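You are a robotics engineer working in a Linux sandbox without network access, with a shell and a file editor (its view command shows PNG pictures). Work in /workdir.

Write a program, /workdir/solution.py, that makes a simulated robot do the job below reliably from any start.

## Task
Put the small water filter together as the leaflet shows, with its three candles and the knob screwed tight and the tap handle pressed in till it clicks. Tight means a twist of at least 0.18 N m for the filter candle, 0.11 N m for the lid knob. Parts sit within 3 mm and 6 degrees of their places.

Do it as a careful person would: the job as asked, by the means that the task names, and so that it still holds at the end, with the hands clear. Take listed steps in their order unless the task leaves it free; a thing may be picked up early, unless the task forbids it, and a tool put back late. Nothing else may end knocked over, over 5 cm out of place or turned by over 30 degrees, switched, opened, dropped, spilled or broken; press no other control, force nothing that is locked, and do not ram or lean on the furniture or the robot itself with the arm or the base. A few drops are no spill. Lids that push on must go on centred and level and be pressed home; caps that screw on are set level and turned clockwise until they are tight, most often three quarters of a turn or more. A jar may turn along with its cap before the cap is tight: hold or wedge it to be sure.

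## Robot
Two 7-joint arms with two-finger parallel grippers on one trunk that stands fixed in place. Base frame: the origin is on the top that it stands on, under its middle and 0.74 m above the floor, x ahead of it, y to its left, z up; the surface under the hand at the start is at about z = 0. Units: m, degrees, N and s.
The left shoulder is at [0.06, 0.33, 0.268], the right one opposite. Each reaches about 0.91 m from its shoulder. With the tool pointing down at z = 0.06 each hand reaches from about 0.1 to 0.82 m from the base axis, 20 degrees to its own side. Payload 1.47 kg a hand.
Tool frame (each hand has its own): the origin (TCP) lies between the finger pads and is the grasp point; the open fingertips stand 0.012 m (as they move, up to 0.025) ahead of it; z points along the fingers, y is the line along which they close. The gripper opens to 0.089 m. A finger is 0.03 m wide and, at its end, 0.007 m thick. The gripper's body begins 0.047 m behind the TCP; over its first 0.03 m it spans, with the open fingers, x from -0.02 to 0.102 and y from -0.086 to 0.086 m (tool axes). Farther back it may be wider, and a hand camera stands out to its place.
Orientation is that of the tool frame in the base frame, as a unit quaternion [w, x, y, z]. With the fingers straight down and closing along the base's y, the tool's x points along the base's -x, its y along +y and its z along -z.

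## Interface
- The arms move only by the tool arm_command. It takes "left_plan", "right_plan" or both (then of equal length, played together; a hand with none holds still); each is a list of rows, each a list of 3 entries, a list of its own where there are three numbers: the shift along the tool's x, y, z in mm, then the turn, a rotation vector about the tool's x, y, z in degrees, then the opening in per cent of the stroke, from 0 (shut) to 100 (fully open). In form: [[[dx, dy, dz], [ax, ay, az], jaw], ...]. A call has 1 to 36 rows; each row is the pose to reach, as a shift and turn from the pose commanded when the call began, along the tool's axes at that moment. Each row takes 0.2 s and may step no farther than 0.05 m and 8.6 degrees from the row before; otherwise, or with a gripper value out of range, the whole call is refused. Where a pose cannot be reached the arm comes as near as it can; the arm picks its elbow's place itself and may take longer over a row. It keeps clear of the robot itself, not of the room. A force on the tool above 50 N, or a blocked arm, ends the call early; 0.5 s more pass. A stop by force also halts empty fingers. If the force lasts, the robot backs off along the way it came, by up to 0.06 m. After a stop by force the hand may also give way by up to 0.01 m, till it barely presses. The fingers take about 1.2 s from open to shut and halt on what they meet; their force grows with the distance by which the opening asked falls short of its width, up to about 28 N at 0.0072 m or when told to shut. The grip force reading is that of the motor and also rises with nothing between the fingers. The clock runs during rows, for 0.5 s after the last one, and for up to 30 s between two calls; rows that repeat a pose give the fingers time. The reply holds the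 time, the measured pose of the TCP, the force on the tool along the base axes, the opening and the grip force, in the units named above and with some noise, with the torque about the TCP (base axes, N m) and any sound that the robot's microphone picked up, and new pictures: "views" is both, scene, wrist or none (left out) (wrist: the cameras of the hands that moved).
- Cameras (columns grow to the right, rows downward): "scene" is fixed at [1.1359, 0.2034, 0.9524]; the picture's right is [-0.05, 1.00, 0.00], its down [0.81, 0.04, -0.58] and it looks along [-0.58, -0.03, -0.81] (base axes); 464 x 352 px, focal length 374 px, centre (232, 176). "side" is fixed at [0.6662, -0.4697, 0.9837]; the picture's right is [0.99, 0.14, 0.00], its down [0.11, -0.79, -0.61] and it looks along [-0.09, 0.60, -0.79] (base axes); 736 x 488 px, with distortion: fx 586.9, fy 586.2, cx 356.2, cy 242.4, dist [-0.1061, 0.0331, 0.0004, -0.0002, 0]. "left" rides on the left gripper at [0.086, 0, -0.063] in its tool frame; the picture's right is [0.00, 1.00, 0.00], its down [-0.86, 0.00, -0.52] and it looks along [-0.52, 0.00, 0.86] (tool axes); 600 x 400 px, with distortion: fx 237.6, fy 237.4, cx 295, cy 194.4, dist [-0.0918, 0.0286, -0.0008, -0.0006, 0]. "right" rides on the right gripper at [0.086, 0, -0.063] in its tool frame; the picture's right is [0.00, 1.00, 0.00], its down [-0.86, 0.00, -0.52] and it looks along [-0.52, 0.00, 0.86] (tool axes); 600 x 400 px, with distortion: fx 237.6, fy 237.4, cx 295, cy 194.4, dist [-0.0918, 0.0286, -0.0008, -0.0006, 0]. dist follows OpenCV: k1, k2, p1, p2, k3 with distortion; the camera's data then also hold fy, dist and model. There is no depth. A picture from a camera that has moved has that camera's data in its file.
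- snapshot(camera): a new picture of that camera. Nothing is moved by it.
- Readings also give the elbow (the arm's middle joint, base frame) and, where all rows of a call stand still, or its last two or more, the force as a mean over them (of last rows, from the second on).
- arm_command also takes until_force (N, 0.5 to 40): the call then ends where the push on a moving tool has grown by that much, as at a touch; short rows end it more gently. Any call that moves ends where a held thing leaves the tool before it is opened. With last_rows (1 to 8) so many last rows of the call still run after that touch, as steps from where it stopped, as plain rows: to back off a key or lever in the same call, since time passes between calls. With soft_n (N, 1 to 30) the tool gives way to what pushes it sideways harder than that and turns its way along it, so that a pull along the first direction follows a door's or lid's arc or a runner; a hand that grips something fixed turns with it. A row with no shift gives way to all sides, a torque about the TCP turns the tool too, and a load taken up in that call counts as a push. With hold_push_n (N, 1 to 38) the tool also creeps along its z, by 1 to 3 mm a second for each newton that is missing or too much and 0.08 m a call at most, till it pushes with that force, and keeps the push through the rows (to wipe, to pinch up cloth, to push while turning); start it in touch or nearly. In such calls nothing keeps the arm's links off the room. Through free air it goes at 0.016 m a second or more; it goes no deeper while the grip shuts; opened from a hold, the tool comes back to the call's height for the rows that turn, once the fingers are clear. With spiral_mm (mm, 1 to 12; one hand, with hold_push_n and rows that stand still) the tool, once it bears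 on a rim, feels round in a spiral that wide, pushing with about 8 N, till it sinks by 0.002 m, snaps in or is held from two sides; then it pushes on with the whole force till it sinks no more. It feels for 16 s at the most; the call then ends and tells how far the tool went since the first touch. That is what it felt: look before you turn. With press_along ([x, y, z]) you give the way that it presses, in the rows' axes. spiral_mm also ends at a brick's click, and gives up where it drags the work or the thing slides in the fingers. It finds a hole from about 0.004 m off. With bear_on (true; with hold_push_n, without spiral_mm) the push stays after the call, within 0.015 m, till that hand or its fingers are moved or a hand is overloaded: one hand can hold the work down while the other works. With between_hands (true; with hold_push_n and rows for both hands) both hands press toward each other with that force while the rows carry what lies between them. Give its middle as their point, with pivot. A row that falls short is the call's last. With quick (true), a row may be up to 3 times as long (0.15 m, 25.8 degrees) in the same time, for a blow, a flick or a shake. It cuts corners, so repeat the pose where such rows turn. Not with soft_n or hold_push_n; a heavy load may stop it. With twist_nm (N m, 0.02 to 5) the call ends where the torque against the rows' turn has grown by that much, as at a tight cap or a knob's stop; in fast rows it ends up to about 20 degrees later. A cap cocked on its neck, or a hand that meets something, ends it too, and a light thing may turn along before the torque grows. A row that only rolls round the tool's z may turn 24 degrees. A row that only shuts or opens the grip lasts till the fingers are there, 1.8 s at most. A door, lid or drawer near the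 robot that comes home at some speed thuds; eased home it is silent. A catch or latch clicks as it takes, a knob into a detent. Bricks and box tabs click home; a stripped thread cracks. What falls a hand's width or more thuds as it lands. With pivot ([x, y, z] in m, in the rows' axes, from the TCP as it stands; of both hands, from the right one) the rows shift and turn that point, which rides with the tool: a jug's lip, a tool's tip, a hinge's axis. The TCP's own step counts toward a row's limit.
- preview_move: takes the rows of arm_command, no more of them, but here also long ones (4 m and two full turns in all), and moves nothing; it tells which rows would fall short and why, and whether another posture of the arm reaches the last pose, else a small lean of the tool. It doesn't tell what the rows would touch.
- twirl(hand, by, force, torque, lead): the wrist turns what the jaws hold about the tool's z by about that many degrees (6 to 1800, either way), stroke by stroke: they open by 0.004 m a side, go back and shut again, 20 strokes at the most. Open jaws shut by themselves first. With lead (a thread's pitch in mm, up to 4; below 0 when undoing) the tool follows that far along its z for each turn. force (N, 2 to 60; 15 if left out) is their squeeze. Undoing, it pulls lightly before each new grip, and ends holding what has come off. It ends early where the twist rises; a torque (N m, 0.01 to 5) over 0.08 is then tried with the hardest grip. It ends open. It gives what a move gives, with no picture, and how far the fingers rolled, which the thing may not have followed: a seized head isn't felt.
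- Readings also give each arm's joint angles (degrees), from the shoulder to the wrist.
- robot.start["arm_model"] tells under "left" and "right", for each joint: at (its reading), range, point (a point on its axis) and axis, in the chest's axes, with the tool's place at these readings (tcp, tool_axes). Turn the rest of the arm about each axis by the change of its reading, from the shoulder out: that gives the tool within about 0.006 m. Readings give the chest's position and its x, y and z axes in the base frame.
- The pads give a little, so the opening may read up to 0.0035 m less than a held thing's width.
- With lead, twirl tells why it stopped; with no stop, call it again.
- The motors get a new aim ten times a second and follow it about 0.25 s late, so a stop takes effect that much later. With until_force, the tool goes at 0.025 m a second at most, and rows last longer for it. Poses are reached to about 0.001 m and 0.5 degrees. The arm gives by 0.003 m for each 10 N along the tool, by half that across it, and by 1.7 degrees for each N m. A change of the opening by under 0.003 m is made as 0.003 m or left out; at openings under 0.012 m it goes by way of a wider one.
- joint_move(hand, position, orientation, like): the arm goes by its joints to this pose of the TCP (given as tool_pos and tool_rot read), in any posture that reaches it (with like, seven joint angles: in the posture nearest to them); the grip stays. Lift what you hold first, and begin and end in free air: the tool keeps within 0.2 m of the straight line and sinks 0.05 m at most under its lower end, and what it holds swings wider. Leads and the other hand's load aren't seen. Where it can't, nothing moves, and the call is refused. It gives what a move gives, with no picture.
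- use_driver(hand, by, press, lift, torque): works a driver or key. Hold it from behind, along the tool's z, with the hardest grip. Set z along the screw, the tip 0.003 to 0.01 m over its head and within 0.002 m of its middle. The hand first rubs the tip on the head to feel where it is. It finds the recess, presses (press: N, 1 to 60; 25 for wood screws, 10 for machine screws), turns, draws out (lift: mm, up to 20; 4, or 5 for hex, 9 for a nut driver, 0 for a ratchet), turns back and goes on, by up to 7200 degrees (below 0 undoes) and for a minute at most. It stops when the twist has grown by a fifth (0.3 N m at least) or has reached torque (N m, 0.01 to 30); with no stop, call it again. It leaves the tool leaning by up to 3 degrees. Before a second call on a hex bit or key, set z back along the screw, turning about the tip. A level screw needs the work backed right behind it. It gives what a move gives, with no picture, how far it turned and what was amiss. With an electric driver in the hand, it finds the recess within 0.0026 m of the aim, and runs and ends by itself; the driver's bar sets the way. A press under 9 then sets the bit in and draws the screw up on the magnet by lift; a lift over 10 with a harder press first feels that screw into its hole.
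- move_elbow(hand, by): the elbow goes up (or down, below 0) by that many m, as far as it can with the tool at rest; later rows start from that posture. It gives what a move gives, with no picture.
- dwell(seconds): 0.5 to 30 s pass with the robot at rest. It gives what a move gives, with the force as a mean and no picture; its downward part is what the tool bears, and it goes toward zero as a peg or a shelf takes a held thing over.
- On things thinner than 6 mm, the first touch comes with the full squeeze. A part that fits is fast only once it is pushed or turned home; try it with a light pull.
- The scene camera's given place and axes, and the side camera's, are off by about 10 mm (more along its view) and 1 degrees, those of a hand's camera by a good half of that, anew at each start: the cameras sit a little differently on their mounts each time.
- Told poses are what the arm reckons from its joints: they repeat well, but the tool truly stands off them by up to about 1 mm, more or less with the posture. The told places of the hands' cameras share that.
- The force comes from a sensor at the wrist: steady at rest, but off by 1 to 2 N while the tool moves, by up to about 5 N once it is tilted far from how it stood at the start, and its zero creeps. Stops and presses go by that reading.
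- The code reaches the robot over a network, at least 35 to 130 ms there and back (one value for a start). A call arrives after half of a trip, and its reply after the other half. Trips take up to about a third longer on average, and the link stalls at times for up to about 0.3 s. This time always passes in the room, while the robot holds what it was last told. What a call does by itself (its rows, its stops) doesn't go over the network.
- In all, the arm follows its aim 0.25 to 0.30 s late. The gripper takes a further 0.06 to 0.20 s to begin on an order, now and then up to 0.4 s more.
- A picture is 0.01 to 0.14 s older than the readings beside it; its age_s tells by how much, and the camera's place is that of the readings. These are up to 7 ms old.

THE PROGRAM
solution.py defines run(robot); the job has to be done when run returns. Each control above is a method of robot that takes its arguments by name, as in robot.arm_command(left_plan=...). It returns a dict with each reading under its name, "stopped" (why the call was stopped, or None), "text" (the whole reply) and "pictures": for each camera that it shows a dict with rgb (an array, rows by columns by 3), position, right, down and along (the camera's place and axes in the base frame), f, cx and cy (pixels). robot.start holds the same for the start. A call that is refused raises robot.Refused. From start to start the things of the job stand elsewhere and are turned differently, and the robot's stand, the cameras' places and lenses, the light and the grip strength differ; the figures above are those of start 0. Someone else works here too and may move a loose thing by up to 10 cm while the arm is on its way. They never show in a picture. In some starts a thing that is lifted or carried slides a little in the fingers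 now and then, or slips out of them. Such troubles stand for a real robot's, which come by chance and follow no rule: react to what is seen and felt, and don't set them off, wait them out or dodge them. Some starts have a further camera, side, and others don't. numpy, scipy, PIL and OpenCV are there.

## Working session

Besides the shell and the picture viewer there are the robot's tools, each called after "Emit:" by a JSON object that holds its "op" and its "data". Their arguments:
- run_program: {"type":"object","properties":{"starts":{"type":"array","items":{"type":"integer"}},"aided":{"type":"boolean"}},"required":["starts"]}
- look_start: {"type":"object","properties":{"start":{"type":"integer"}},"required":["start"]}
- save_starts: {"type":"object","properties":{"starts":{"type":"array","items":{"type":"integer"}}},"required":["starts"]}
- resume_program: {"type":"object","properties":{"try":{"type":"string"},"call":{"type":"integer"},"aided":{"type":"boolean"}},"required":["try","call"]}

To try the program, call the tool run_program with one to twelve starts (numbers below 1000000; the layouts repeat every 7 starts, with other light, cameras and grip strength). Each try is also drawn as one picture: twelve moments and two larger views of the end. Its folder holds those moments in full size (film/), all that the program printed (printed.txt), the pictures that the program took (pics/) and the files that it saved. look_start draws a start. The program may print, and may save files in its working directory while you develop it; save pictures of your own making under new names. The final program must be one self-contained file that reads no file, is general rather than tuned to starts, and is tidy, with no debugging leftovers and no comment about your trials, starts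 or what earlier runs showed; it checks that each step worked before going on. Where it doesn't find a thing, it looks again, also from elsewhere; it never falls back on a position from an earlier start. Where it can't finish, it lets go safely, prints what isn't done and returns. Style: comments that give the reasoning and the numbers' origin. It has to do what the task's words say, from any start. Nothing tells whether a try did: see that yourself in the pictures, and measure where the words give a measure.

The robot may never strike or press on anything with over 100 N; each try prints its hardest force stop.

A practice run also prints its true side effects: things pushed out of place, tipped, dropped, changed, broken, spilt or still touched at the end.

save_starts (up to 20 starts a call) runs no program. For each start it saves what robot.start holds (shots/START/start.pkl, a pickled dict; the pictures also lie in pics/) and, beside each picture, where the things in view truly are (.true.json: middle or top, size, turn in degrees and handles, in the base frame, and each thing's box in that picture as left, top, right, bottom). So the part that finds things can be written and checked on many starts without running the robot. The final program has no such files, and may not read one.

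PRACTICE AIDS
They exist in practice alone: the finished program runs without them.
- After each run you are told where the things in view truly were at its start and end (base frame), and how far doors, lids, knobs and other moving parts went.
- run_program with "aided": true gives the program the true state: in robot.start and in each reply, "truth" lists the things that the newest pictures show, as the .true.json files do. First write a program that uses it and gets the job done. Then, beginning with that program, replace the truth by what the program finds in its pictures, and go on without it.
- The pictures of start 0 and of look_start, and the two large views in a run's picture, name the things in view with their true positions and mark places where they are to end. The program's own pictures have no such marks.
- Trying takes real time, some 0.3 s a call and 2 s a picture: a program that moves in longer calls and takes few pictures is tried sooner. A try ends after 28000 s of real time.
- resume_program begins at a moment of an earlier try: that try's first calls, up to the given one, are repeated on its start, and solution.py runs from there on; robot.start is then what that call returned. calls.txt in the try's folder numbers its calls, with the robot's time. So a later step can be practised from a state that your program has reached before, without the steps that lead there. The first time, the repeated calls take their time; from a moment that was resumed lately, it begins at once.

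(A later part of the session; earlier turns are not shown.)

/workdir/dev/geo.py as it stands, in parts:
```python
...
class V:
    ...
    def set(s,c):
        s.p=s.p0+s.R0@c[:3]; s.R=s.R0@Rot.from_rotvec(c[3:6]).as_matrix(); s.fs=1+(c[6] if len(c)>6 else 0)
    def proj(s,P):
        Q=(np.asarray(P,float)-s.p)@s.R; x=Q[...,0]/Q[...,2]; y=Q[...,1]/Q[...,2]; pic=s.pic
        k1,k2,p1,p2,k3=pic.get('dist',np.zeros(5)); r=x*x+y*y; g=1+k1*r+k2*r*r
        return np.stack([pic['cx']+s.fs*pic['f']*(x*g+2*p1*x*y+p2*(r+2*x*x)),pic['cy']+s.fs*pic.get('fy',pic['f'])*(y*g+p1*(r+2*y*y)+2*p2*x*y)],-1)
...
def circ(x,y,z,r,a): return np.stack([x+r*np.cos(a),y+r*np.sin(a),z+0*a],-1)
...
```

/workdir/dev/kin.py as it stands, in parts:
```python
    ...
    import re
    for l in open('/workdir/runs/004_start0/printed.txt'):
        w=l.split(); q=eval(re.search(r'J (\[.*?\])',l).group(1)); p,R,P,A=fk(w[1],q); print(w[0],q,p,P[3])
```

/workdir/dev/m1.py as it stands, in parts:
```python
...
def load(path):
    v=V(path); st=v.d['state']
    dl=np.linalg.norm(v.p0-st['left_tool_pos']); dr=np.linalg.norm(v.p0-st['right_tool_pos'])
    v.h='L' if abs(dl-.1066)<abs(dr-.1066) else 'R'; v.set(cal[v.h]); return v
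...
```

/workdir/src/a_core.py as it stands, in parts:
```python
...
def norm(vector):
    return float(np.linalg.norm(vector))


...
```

View /workdir/tmp/a.png

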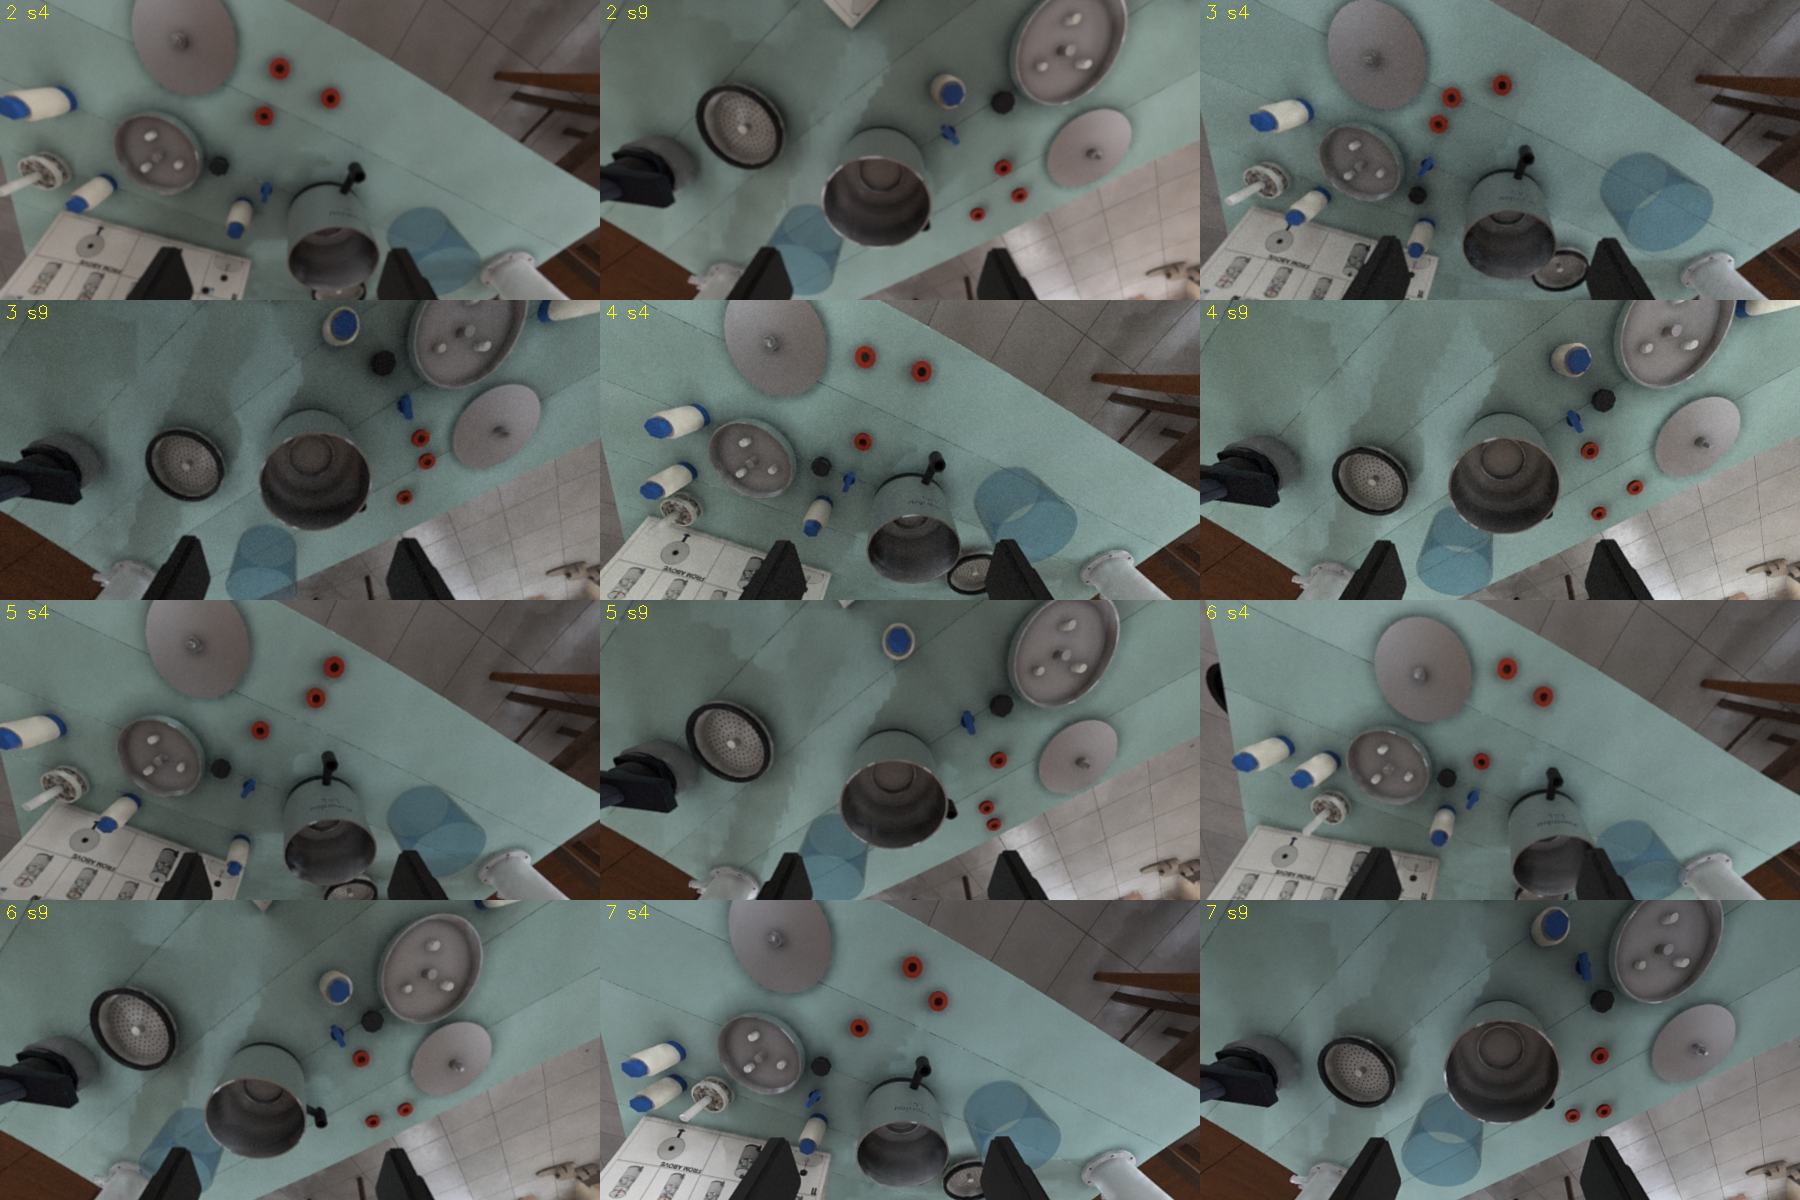

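```bash
cd /workdir/dev; cat > m4.py <<'E'
from geo import *
import glob
np.set_printoptions(precision=2,suppress=True,linewidth=200)
def truth(s):
    T={}
    for f in glob.glob(f'/workdir/runs/025_start{s}/*.pkl'):
        for t in pickle.load(open(f,'rb'))['truth']: T[(t['name'],tuple(t['centre']))]=t
    return list(T.values())
def redblobs(v):
    im=v.pic['rgb'].astype(np.float32); m=((im[...,0]>1.7*im[...,1]+5)).astype('uint8')
    n,l,st,c=cv2.connectedComponentsWithStats(m); return c[1:][st[1:,4]>30]
for s in range(1,8):
    T=truth(s); vs=[V(f[:-4]) for f in sorted(glob.glob(f'/workdir/runs/025_start{s}/[sc]*.pkl'))]
    seals=np.array([t['centre'][:2] for t in T if 'seal' in t['name']])
    obs=[]
    for v in vs:
        bl=redblobs(v)
        for k,c in enumerate(seals):
            u=v.proj([*c,0.004])
            if len(bl) and (np.array([*c,0])-v.p)@v.R[:,2]>0.05 and 25<u[0]<575 and 25<u[1]<240:
                e=np.linalg.norm(bl-u,axis=1)
                if e.min()<20: obs.append((v,k,bl[e.argmin()]))
    def res(x):
        for v in vs: v.set(x[:6])
        return np.concatenate([v.proj([*x[6+2*k:8+2*k],0.004])-u for v,k,u in obs])
    r=least_squares(res,np.r_[np.zeros(6),seals.ravel()],loss='soft_l1',f_scale=0.5); x=r.x; res(x)
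    print(s,len(obs),x[:3]*1000,np.degrees(x[3:6]),(x[6:]-seals.ravel())*1000,'rms',np.median(abs(r.fun)), vs[0].pic['f'])
    S={'seal':('seal',.011,.008),'hex':('filter candle',.005,.086),'shoulder':('filter candle',.017,.072),'knob':('knob',.008,.022),'lid':('filter lid',.045,.014),'plate':('plate',.055,.012),'gasket':('gasket',.063,.033),'str':('strainer',.04,.005),'cart':('cartridge',.022,.035),'stem':('cartridge',.002,.097),'cham':('chamber',.066,.07),'handle':('handle',.001,.036),'table':('filter lid',.085,0)}
    A=np.linspace(0,6.28,24); out={}
    for n,(nm,rr,z) in S.items():
        C=[]
        for t in T:
            if t['name'].endswith(nm):
                for v in vs:
                    P=circ(*t['centre'][:2],z,rr,A); uv=v.proj(P); ok=((P-v.p)@v.R[:,2]>.1)&(uv[:,0]>5)&(uv[:,0]<595)&(uv[:,1]>5)&(uv[:,1]<235)&((P-v.p)@v.R[:,2]>.55*np.linalg.norm(P-v.p,axis=1))
                    C+=list(v.img[uv[ok,1].round().astype(int),uv[ok,0].round().astype(int)])
        out[n]=np.log(np.array(C)+3)
    t=np.median(out['table'],0)
    if s in(1,3,6):
      for n,C in out.items():
        C=C-t; F=np.c_[C[:,0]-C[:,1],C[:,2]-C[:,1],C[:,1]]
        print('   %-8s'%n,'rg',np.percentile(F[:,0],[15,50,85]),'bg',np.percentile(F[:,1],[15,50,85]),'g',np.percentile(F[:,2],[15,50,85]))
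    print('   table',np.exp(t),t-t[1])
E
python3 m4.py
```

```text
1 38 [ 6.39 -0.9  -4.03] [ 0.55 -0.25 -0.16] [ 1.98 -0.57  1.51 -0.7   1.81 -0.61] rms 0.07168167441240314 237.6
   seal     rg [1.1  1.19 1.25] bg [-0.32 -0.28 -0.23] g [-1.24 -1.15 -1.05]
   hex      rg [-0.44 -0.38 -0.32] bg [0.55 0.57 0.59] g [-0.94 -0.72 -0.61]
   shoulder rg [-0.14  0.15  0.18] bg [-0.05 -0.01  0.33] g [-0.6  -0.22  0.18]
   knob     rg [0.16 0.19 0.21] bg [0.03 0.05 0.07] g [-1.64 -1.55 -1.41]
   lid      rg [0.16 0.19 0.22] bg [0.01 0.03 0.05] g [-0.24 -0.11  0.12]
   plate    rg [0.17 0.21 0.23] bg [-0.    0.01  0.03] g [-0.48 -0.38 -0.21]
   gasket   rg [0.08 0.17 0.19] bg [-0.    0.02  0.05] g [-1.46 -1.22 -0.94]
   str      rg [0.18 0.19 0.2 ] bg [-0.01 -0.    0.01] g [-0.59 -0.33 -0.24]
   cart     rg [0.18 0.22 0.24] bg [-0.08 -0.05 -0.01] g [-0.63 -0.33 -0.03]
   stem     rg [0.15 0.17 0.17] bg [-0.01 -0.    0.  ] g [0.14 0.19 0.31]
   cham     rg [-0.13 -0.09 -0.04] bg [0.04 0.08 0.1 ] g [-0.26 -0.18 -0.08]
   handle   rg [-0.4  -0.37 -0.25] bg [0.44 0.55 0.57] g [-0.89 -0.83 -0.75]
   table    rg [-0.01 -0.    0.03] bg [-0.01  0.    0.01] g [-0.12  0.    0.07]
   table [105.42 122.22 115.03] [-0.15  0.   -0.06]
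2 35 [5.62 0.51 1.94] [-0.12 -0.11 -0.07] [1.52 0.43 0.35 0.6  0.51 0.07] rms 0.147423226095853 237.6
   table [112.45 127.2  121.37] [-0.12  0.   -0.05]
3 36 [-1.94  4.39 -4.03] [-0.16 -0.12 -0.51] [-1.17  0.14 -1.14 -0.02 -1.56 -0.09] rms 0.0654278472617662 237.6
   seal     rg [1.   1.19 1.26] bg [-0.34 -0.28 -0.19] g [-1.24 -1.14 -1.  ]
   hex      rg [-0.46 -0.39 -0.31] bg [0.54 0.57 0.59] g [-0.87 -0.67 -0.58]
   shoulder rg [-0.18  0.15  0.18] bg [-0.05 -0.01  0.37] g [-0.56 -0.08  0.18]
   knob     rg [0.16 0.22 0.27] bg [-0.02  0.03  0.09] g [-1.79 -1.69 -1.45]
   lid      rg [0.16 0.19 0.22] bg [0.01 0.03 0.05] g [-0.22 -0.12  0.09]
   plate    rg [0.17 0.2  0.23] bg [-0.01  0.01  0.03] g [-0.46 -0.38 -0.28]
   gasket   rg [0.07 0.15 0.2 ] bg [0.   0.05 0.09] g [-1.58 -1.35 -1.02]
   str      rg [0.18 0.2  0.22] bg [-0.04 -0.02  0.  ] g [-0.6  -0.45 -0.31]
   cart     rg [0.18 0.21 0.24] bg [-0.08 -0.04 -0.01] g [-0.47 -0.3  -0.09]
   stem     rg [0.16 0.17 0.18] bg [-0.01 -0.01  0.  ] g [0.19 0.24 0.3 ]
   cham     rg [-0.14 -0.1  -0.04] bg [0.04 0.08 0.1 ] g [-0.24 -0.15 -0.03]
   handle   rg [-0.42 -0.36 -0.28] bg [0.44 0.55 0.58] g [-0.84 -0.81 -0.76]
   table    rg [-0.02 -0.01  0.01] bg [-0.01 -0.    0.01] g [-0.15  0.    0.12]
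   table [ 99.61 116.73 113.9 ] [-0.16  0.   -0.02]
4 33 [ 0.01  4.42 -2.71] [0.15 0.07 0.31] [ 1.28 -0.84  1.31 -0.39  1.6  -0.86] rms 0.0919205760801276 237.6
   table [122.13 143.86 137.68] [-0.16  0.   -0.04]
5 34 [-3.19 -2.33 -4.01] [-0.14  0.53  0.44] [ 2.18 -0.5   1.74 -0.37  2.05 -0.63] rms 0.08209909781784575 237.6
   table [ 97.97 113.5  109.09] [-0.15  0.   -0.04]
6 35 [ 3.83 -1.79 -4.54] [-0.38 -0.05 -0.23] [-0.92  0.32 -1.07  0.89 -0.43  1.24] rms 0.13958983104720346 237.6
   seal     rg [0.95 1.18 1.25] bg [-0.31 -0.27 -0.16] g [-1.21 -1.11 -0.93]
   hex      rg [-0.45 -0.38 -0.3 ] bg [0.54 0.57 0.59] g [-0.79 -0.63 -0.53]
   shoulder rg [-0.21  0.15  0.18] bg [-0.04 -0.01  0.41] g [-0.54 -0.06  0.21]
   knob     rg [0.16 0.19 0.22] bg [0.03 0.06 0.08] g [-1.6  -1.51 -1.43]
   lid      rg [0.16 0.2  0.22] bg [0.01 0.03 0.05] g [-0.26 -0.11  0.15]
   plate    rg [0.18 0.21 0.23] bg [-0.01  0.01  0.03] g [-0.46 -0.33 -0.24]
   gasket   rg [0.11 0.17 0.21] bg [0.02 0.04 0.08] g [-1.61 -1.46 -1.19]
   str      rg [0.18 0.19 0.21] bg [-0.01  0.    0.02] g [-0.77 -0.33 -0.24]
   cart     rg [0.19 0.22 0.24] bg [-0.08 -0.03 -0.  ] g [-0.45 -0.31 -0.09]
   stem     rg [0.17 0.17 0.18] bg [-0.    0.    0.01] g [0.21 0.25 0.33]
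   cham     rg [-0.12 -0.08 -0.02] bg [0.03 0.08 0.1 ] g [-0.27 -0.16 -0.06]
   handle   rg [-0.41 -0.36 -0.29] bg [0.46 0.55 0.57] g [-0.87 -0.82 -0.79]
   table    rg [-0.01  0.    0.01] bg [-0.    0.    0.01] g [-0.16  0.    0.11]
   table [107.33 125.82 121.97] [-0.16  0.   -0.03]
7 35 [ 3.18  6.11 -1.53] [ 0.42 -0.2   0.3 ] [1.15 0.98 1.37 0.24 1.49 0.43] rms 0.11800732926185731 237.6
   table [107.56 125.66 124.25] [-0.16  0.   -0.01]
```

```bash
cd /workdir; ls runs/011_start0 runs/012_start0 runs/013_start0 runs/018_start0 runs/020_start0 runs/021_start0 runs/00[4-9]_start0 runs/010_start0| grep -v '^$' | tr '\n' ' ' | sed 's/\.pkl//g; s/calls.txt//g; s/printed.txt//g; s/film.png//g; s/film//g; s/pics//g'; echo; cat dev/lib1.py | head -120
```

```text
runs/004_start0:  candle_a candle_a.png candle_top candle_top.png cart_a cart_a.png cart_top cart_top.png chamber_a chamber_a.png chamber_top chamber_top.png   handle_a handle_a.png handle_b handle_b.png knob_a knob_a.png lid_a lid_a.png lid_b lid_b.png  plate_obl plate_obl.png plate_top plate_top.png  seal_a seal_a.png seal_top seal_top.png solution.py strainer_a strainer_a.png strainer_top strainer_top.png tank_top tank_top.png tap_a tap_a.png tap_top tap_top.png runs/005_start0: L0 L0.png L1 L1.png L10 L10.png L11 L11.png L12 L12.png L13 L13.png L14 L14.png L15 L15.png L16 L16.png L17 L17.png L2 L2.png L3 L3.png L4 L4.png L5 L5.png L6 L6.png L7 L7.png L8 L8.png L9 L9.png R0 R0.png R1 R1.png R10 R10.png R11 R11.png R12 R12.png R13 R13.png R14 R14.png R2 R2.png R3 R3.png R4 R4.png R5 R5.png R6 R6.png R7 R7.png R8 R8.png R9 R9.png    gripf100 gripf100.png gripf12 gripf12.png gripf40 gripf40.png grips grips.png own100 own100.png own12 own12.png own40 own40.png   solution.py runs/006_start0:  candle_held candle_pre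 candle_side candle_under cart_held cart_pre cart_side cart_under   handle_held handle_pre handle_side handle_side2 handle_under handle_under2 knob_held knob_pre knob_side knob_under lid_held lid_pre lid_side lid_under  plate_held plate_pre plate_side plate_under  solution.py runs/007_start0: c_done c_low c_over    h_done h_grip h_over h_pre h_press14 h_press20 h_press28 h_press8 h_touch p_done-60 p_done p_done30 p_low p_over   solution.py runs/008_start0: c_done  cart_held cart_pre   h_done p_done-60 p_done p_done30 p_low p_over  plate_held plate_pre  solution.py runs/009_start0: c0_down c0_over c0_tw c1_down c1_over c1_tw c2_down c2_over c2_tw  cand0_held cand0_pre cand1_held cand1_pre cand2_held cand2_pre     s0_done s0_down s0_over s1_done s1_down s1_over s2_done s2_down s2_over seal0_held seal0_pre seal1_held seal1_pre seal2_held seal2_pre solution.py x runs/010_start0: c0_down c0_over c0_tw c1_down c1_over c1_tw c2_down c2_over c2_tw  cand0_held cand0_pre cand1_held cand1_pre cand2_held cand2_pre     s0_done s0_down s0_over s1_done s1_down s1_over s2_done s2_down s2_over seal0_held seal0_pre seal1_held seal1_pre seal2_held seal2_pre solution.py runs/011_start0:    lost p_done p_low  plate_held plate_pre  s0_done s0_down s0_over s1_done s1_down s1_over s2_done s2_down s2_over seal0_held seal0_pre seal1_held seal1_pre seal2_held seal2_pre solution.py runs/012_start0: c0_down c0_over c0_tw  cand0_held cand0_pre chk     s0_pushed s1_pushed s2_pushed solution.py runs/013_start0: c0_down c0_over c0_tw  cand0_held cand0_pre chk     pushed solution.py runs/018_start0: a c1 c2 c2_down c2_over  cand2_held cand2_pre done     solution.py runs/020_start0:    g_done g_grip g_look g_low g_low2 g_over g_pre g_rel g_side g_up   solution.py runs/021_start0:    g_done k_done k_down k_look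 k_low k_over k_pre k_up knob_held knob_pre l_done l_down l_look l_over l_pre l_up n_down n_over n_side   s_done s_down s_over solution.py stra_held stra_pre 
import numpy as np, cv2, pickle, math
from scipy.spatial.transform import Rotation as Rot
np.set_printoptions(precision=4,suppress=True,linewidth=200)
def q2R(q): return Rot.from_quat([q[1],q[2],q[3],q[0]]).as_matrix()
def R2q(R):
    q=Rot.from_matrix(R).as_quat(); return [float(q[3]),float(q[0]),float(q[1]),float(q[2])]
def down(yaw,pitch=0,roll=0):
    c,s=math.cos(math.radians(yaw)),math.sin(math.radians(yaw))
    R=np.array([[c,s,0],[s,-c,0],[0,0,-1.]])
    return R@Rot.from_euler('y',-pitch,degrees=True).as_matrix()@Rot.from_euler('x',roll,degrees=True).as_matrix()
CAM=np.array([0.086,0,-0.063])
SH={'left':np.array([0.06,0.33]),'right':np.array([0.06,-0.33])}
def az(h,p): return math.degrees(math.atan2(p[1]-SH[h][1],p[0]-SH[h][0]))
def planar(h,p,yaw):
    r=math.hypot(p[0]-SH[h][0],p[1]-SH[h][1])-0.076; z=p[2]+0.246-0.268
    a,bb=math.hypot(.293,.0525),math.hypot(.3425,.0775); d=min(math.hypot(r,z),a+bb-1e-4)
    t1=math.degrees(math.atan2(r,z)-math.acos((a*a+d*d-bb*bb)/(2*a*d))); j2=t1-math.degrees(math.atan2(.0525,.293))
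    inner=math.degrees(math.acos((a*a+bb*bb-d*d)/(2*a*bb))); j4=inner-math.degrees(math.atan2(.0525,.293))-math.degrees(math.atan2(.0775,.3425))
    s=1 if h=='right' else -1; A=az(h,p)
    return [s*A,j2,0,180-j4,0,j4-j2,s*(A-yaw)]
def tip(o): return 0.012+math.sqrt(0.055**2-(o/2-0.0089)**2)-0.042
def uv(a): return np.array([math.cos(math.radians(a)),math.sin(math.radians(a))])
def P(xy,z): return np.array([xy[0],xy[1],z],float)
class Shared:
    def __init__(s,robot): s.r=robot; s.last=dict(robot.start); s.n=0
class H:
    def __init__(s,sh,h):
        s.sh=sh; s.r=sh.r; s.h=h; s.off=np.array([-.0012,.0008] if h=='left' else [.0006,0]); s.o={}; s.sync(); s.R=down(s.yaw()) if s.R[2,2]<-.999 else s.R; s.jaw=s.opening() if s.get('grasp_force')<3 else 0.0
    def get(s,k): return s.sh.last[s.h+'_'+k]
    def opening(s): return s.get('opening')
    def pose(s): return np.array(s.get('tool_pos')),q2R(s.get('tool_rot'))
    def sync(s): s.p,s.R=s.pose()
    def note(s,o): s.sh.last.update(o); s.sh.n+=1; s.o=o; return o
    def yaw(s):
        y=math.degrees(math.atan2(s.R[1,1],s.R[0,1]))+90; est=az(s.h,s.p)+s.get('joint angles')[6]*(1 if s.h=='left' else -1)
        return y+360*round((est-y)/360)
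    def err(s):
        p,R=s.pose(); return (p-s.p)*1000,Rot.from_matrix(R@s.R.T).as_rotvec(degrees=True)
    def show(s,tag=''):
        o=s.sh.last; p,R=s.pose(); e,r=s.err()
        ex={k:v for k,v in s.o.items() if not k.startswith(('left_','right_','chest')) and k not in('text','pictures','truth','time_s','stopped','taken','stops so far') and 'allow' not in k and not k.startswith('stopped in')}
        print('#%d'%s.sh.n,tag,s.h[0],np.round(p*1000,1),'y%.1f'%s.yaw(),'e',np.round(e,1),np.round(r,1),'F',s.get('force'),'M',s.get('moment'),'o%.1f'%(s.opening()*1000),'g',s.get('grasp_force'),(s.o.get('stopped') or '').replace('the force on the tool changed by as much as was asked','UF').split('; the commanded')[0][:300],ex or '')
    def go(s,p=None,R=None,jaw=None,step=0.04,turn=8,hold=0,**kw):
        still=p is None and R is None
        p=s.p if p is None else np.array(p,float); R=s.R if R is None else R
        if jaw is not None: s.jaw=jaw
        while True:
            pm,Rm=s.pose()
            d=Rm.T@(p-pm); rv=Rot.from_matrix(Rm.T@R).as_rotvec(degrees=True)
            if still: d*=0; rv*=0
            n=max(1,int(np.ceil(max(np.linalg.norm(d)/step,np.linalg.norm(rv)/turn)))); m=min(n,36-hold)
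            rows=[[list(map(float,d*1000*(i+1)/n)),list(map(float,rv*(i+1)/n)),float(min(100,s.jaw/0.000888))] for i in range(m)]
            rows+=[rows[-1]]*hold
            o=s.note(s.r.arm_command(**{s.h+'_plan':rows},views='none',**kw)); s.p,s.R=p,R
            if o['stopped'] or 'hold_push_n' in kw:
                s.p=P(p,s.pose()[0][2]) if np.linalg.norm((s.pose()[0]-p)[:2])<.003 else s.pose()[0]
                if o['stopped'] and 'as much as was asked' not in o['stopped']: s.show('STOP')
                return o
            if m==n: return o
    def fine(s):
        s.dwell(0.5)
        for i in range(2):
            e,r=s.err()
            if np.linalg.norm(e)<.35 and np.linalg.norm(r[:2])<.25: break
            s.go(s.p,s.R,hold=1)
    def pick(s,name,xy,yaw,z,op,zup,shut=0,**kw):
        for k in range(3):
            s.goy(P(xy,zup),yaw,jaw=op); s.z(z+.03); s.fine(); s.snap(name+'_pre'); s.z(z,until_force=5); s.grip(shut); s.show(name+' grip'); o=s.z(zup)
            if not o['stopped'] and s.opening()>.001: s.snap(name+'_held'); return
            s.grip(op); s.z(zup); s.snap('lost'); t=min([t for t in s.truth if name[:4] in t['name']],key=lambda t:np.linalg.norm(np.array(t['centre'][:2])-xy)); print(t)
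            xy=np.array(t['centre'][:2])+s.off+kw.get('rel',0)
    def goy(s,p,yaw,pitch=0,roll=0,**kw):
        y0=s.yaw(); p0=s.p; p=np.array(p,float); n=max(1,int(np.ceil(abs(yaw-y0)/150)))
        for i in range(n): o=s.go(p0+(p-p0)*(i+1)/n,down(y0+(yaw-y0)*(i+1)/n,pitch*(i+1)/n,roll*(i+1)/n),**kw)
        return o
    def z(s,z,**kw): return s.go(P(s.p,z),**kw)
    def home(s,p,yaw):
        o=s.note(s.r.joint_move(hand=s.h,position=[float(v) for v in p],orientation=R2q(down(yaw)),like=[float(v) for v in planar(s.h,p,yaw)]))
        s.p=np.array(p,float); s.R=down(yaw); return o
    def grip(s,w): return s.go(jaw=w)
    def dwell(s,t=0.5): return s.note(s.r.dwell(seconds=t))
    def snap(s,name,cam=None):
        c=cam or s.h; o=s.r.snapshot(camera=c); s.sh.n+=1; pic=o['pictures'][c]
        rec={'pic':pic,'truth':o.get('truth'),'state':{k:v for k,v in s.sh.last.items() if k not in('pictures','text')}}
        pickle.dump(rec,open(f'{name}.pkl','wb')); s.truth=o.get('truth'); return o
    def tr(s,*names):
        for t in s.truth or []:
            if any(n in t['name'] for n in names) and (t['centre'][2]>.1 or 'candle' not in t['name']): print('    T',t['name'],t['centre'],'yaw',t['yaw'],'tilt',t['tilt'],t['foot_top_z'],{k:v for k,v in t.items() if k not in('name','centre','yaw','tilt','foot_top_z','size','box')} or '')
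```

```bash
cd /workdir; python3 - <<'E'
import pickle,cv2,numpy as np
L=[('004','tank_top'),('004','tap_top'),('007','h_done'),('008','c_done'),('008','p_done'),('011','s2_done'),('013','chk'),('018','done'),('020','g_done'),('021','k_look'),('021','s_done'),('021','l_done')]
ims=[]
for r,n in L:
    im=pickle.load(open(f'runs/{r}_start0/{n}.pkl','rb'))['pic']['rgb'][:300,:,::-1].copy(); im=np.clip(255*(im/255.)**0.8*1.15,0,255).astype('uint8')
    cv2.putText(im,f'{r} {n}',(5,18),0,0.6,(0,255,255),1); ims.append(im)
cv2.imwrite('tmp/a.png',np.vstack([np.hstack(ims[i:i+3]) for i in range(0,12,3)]))
E
```

```text
(no output)
```

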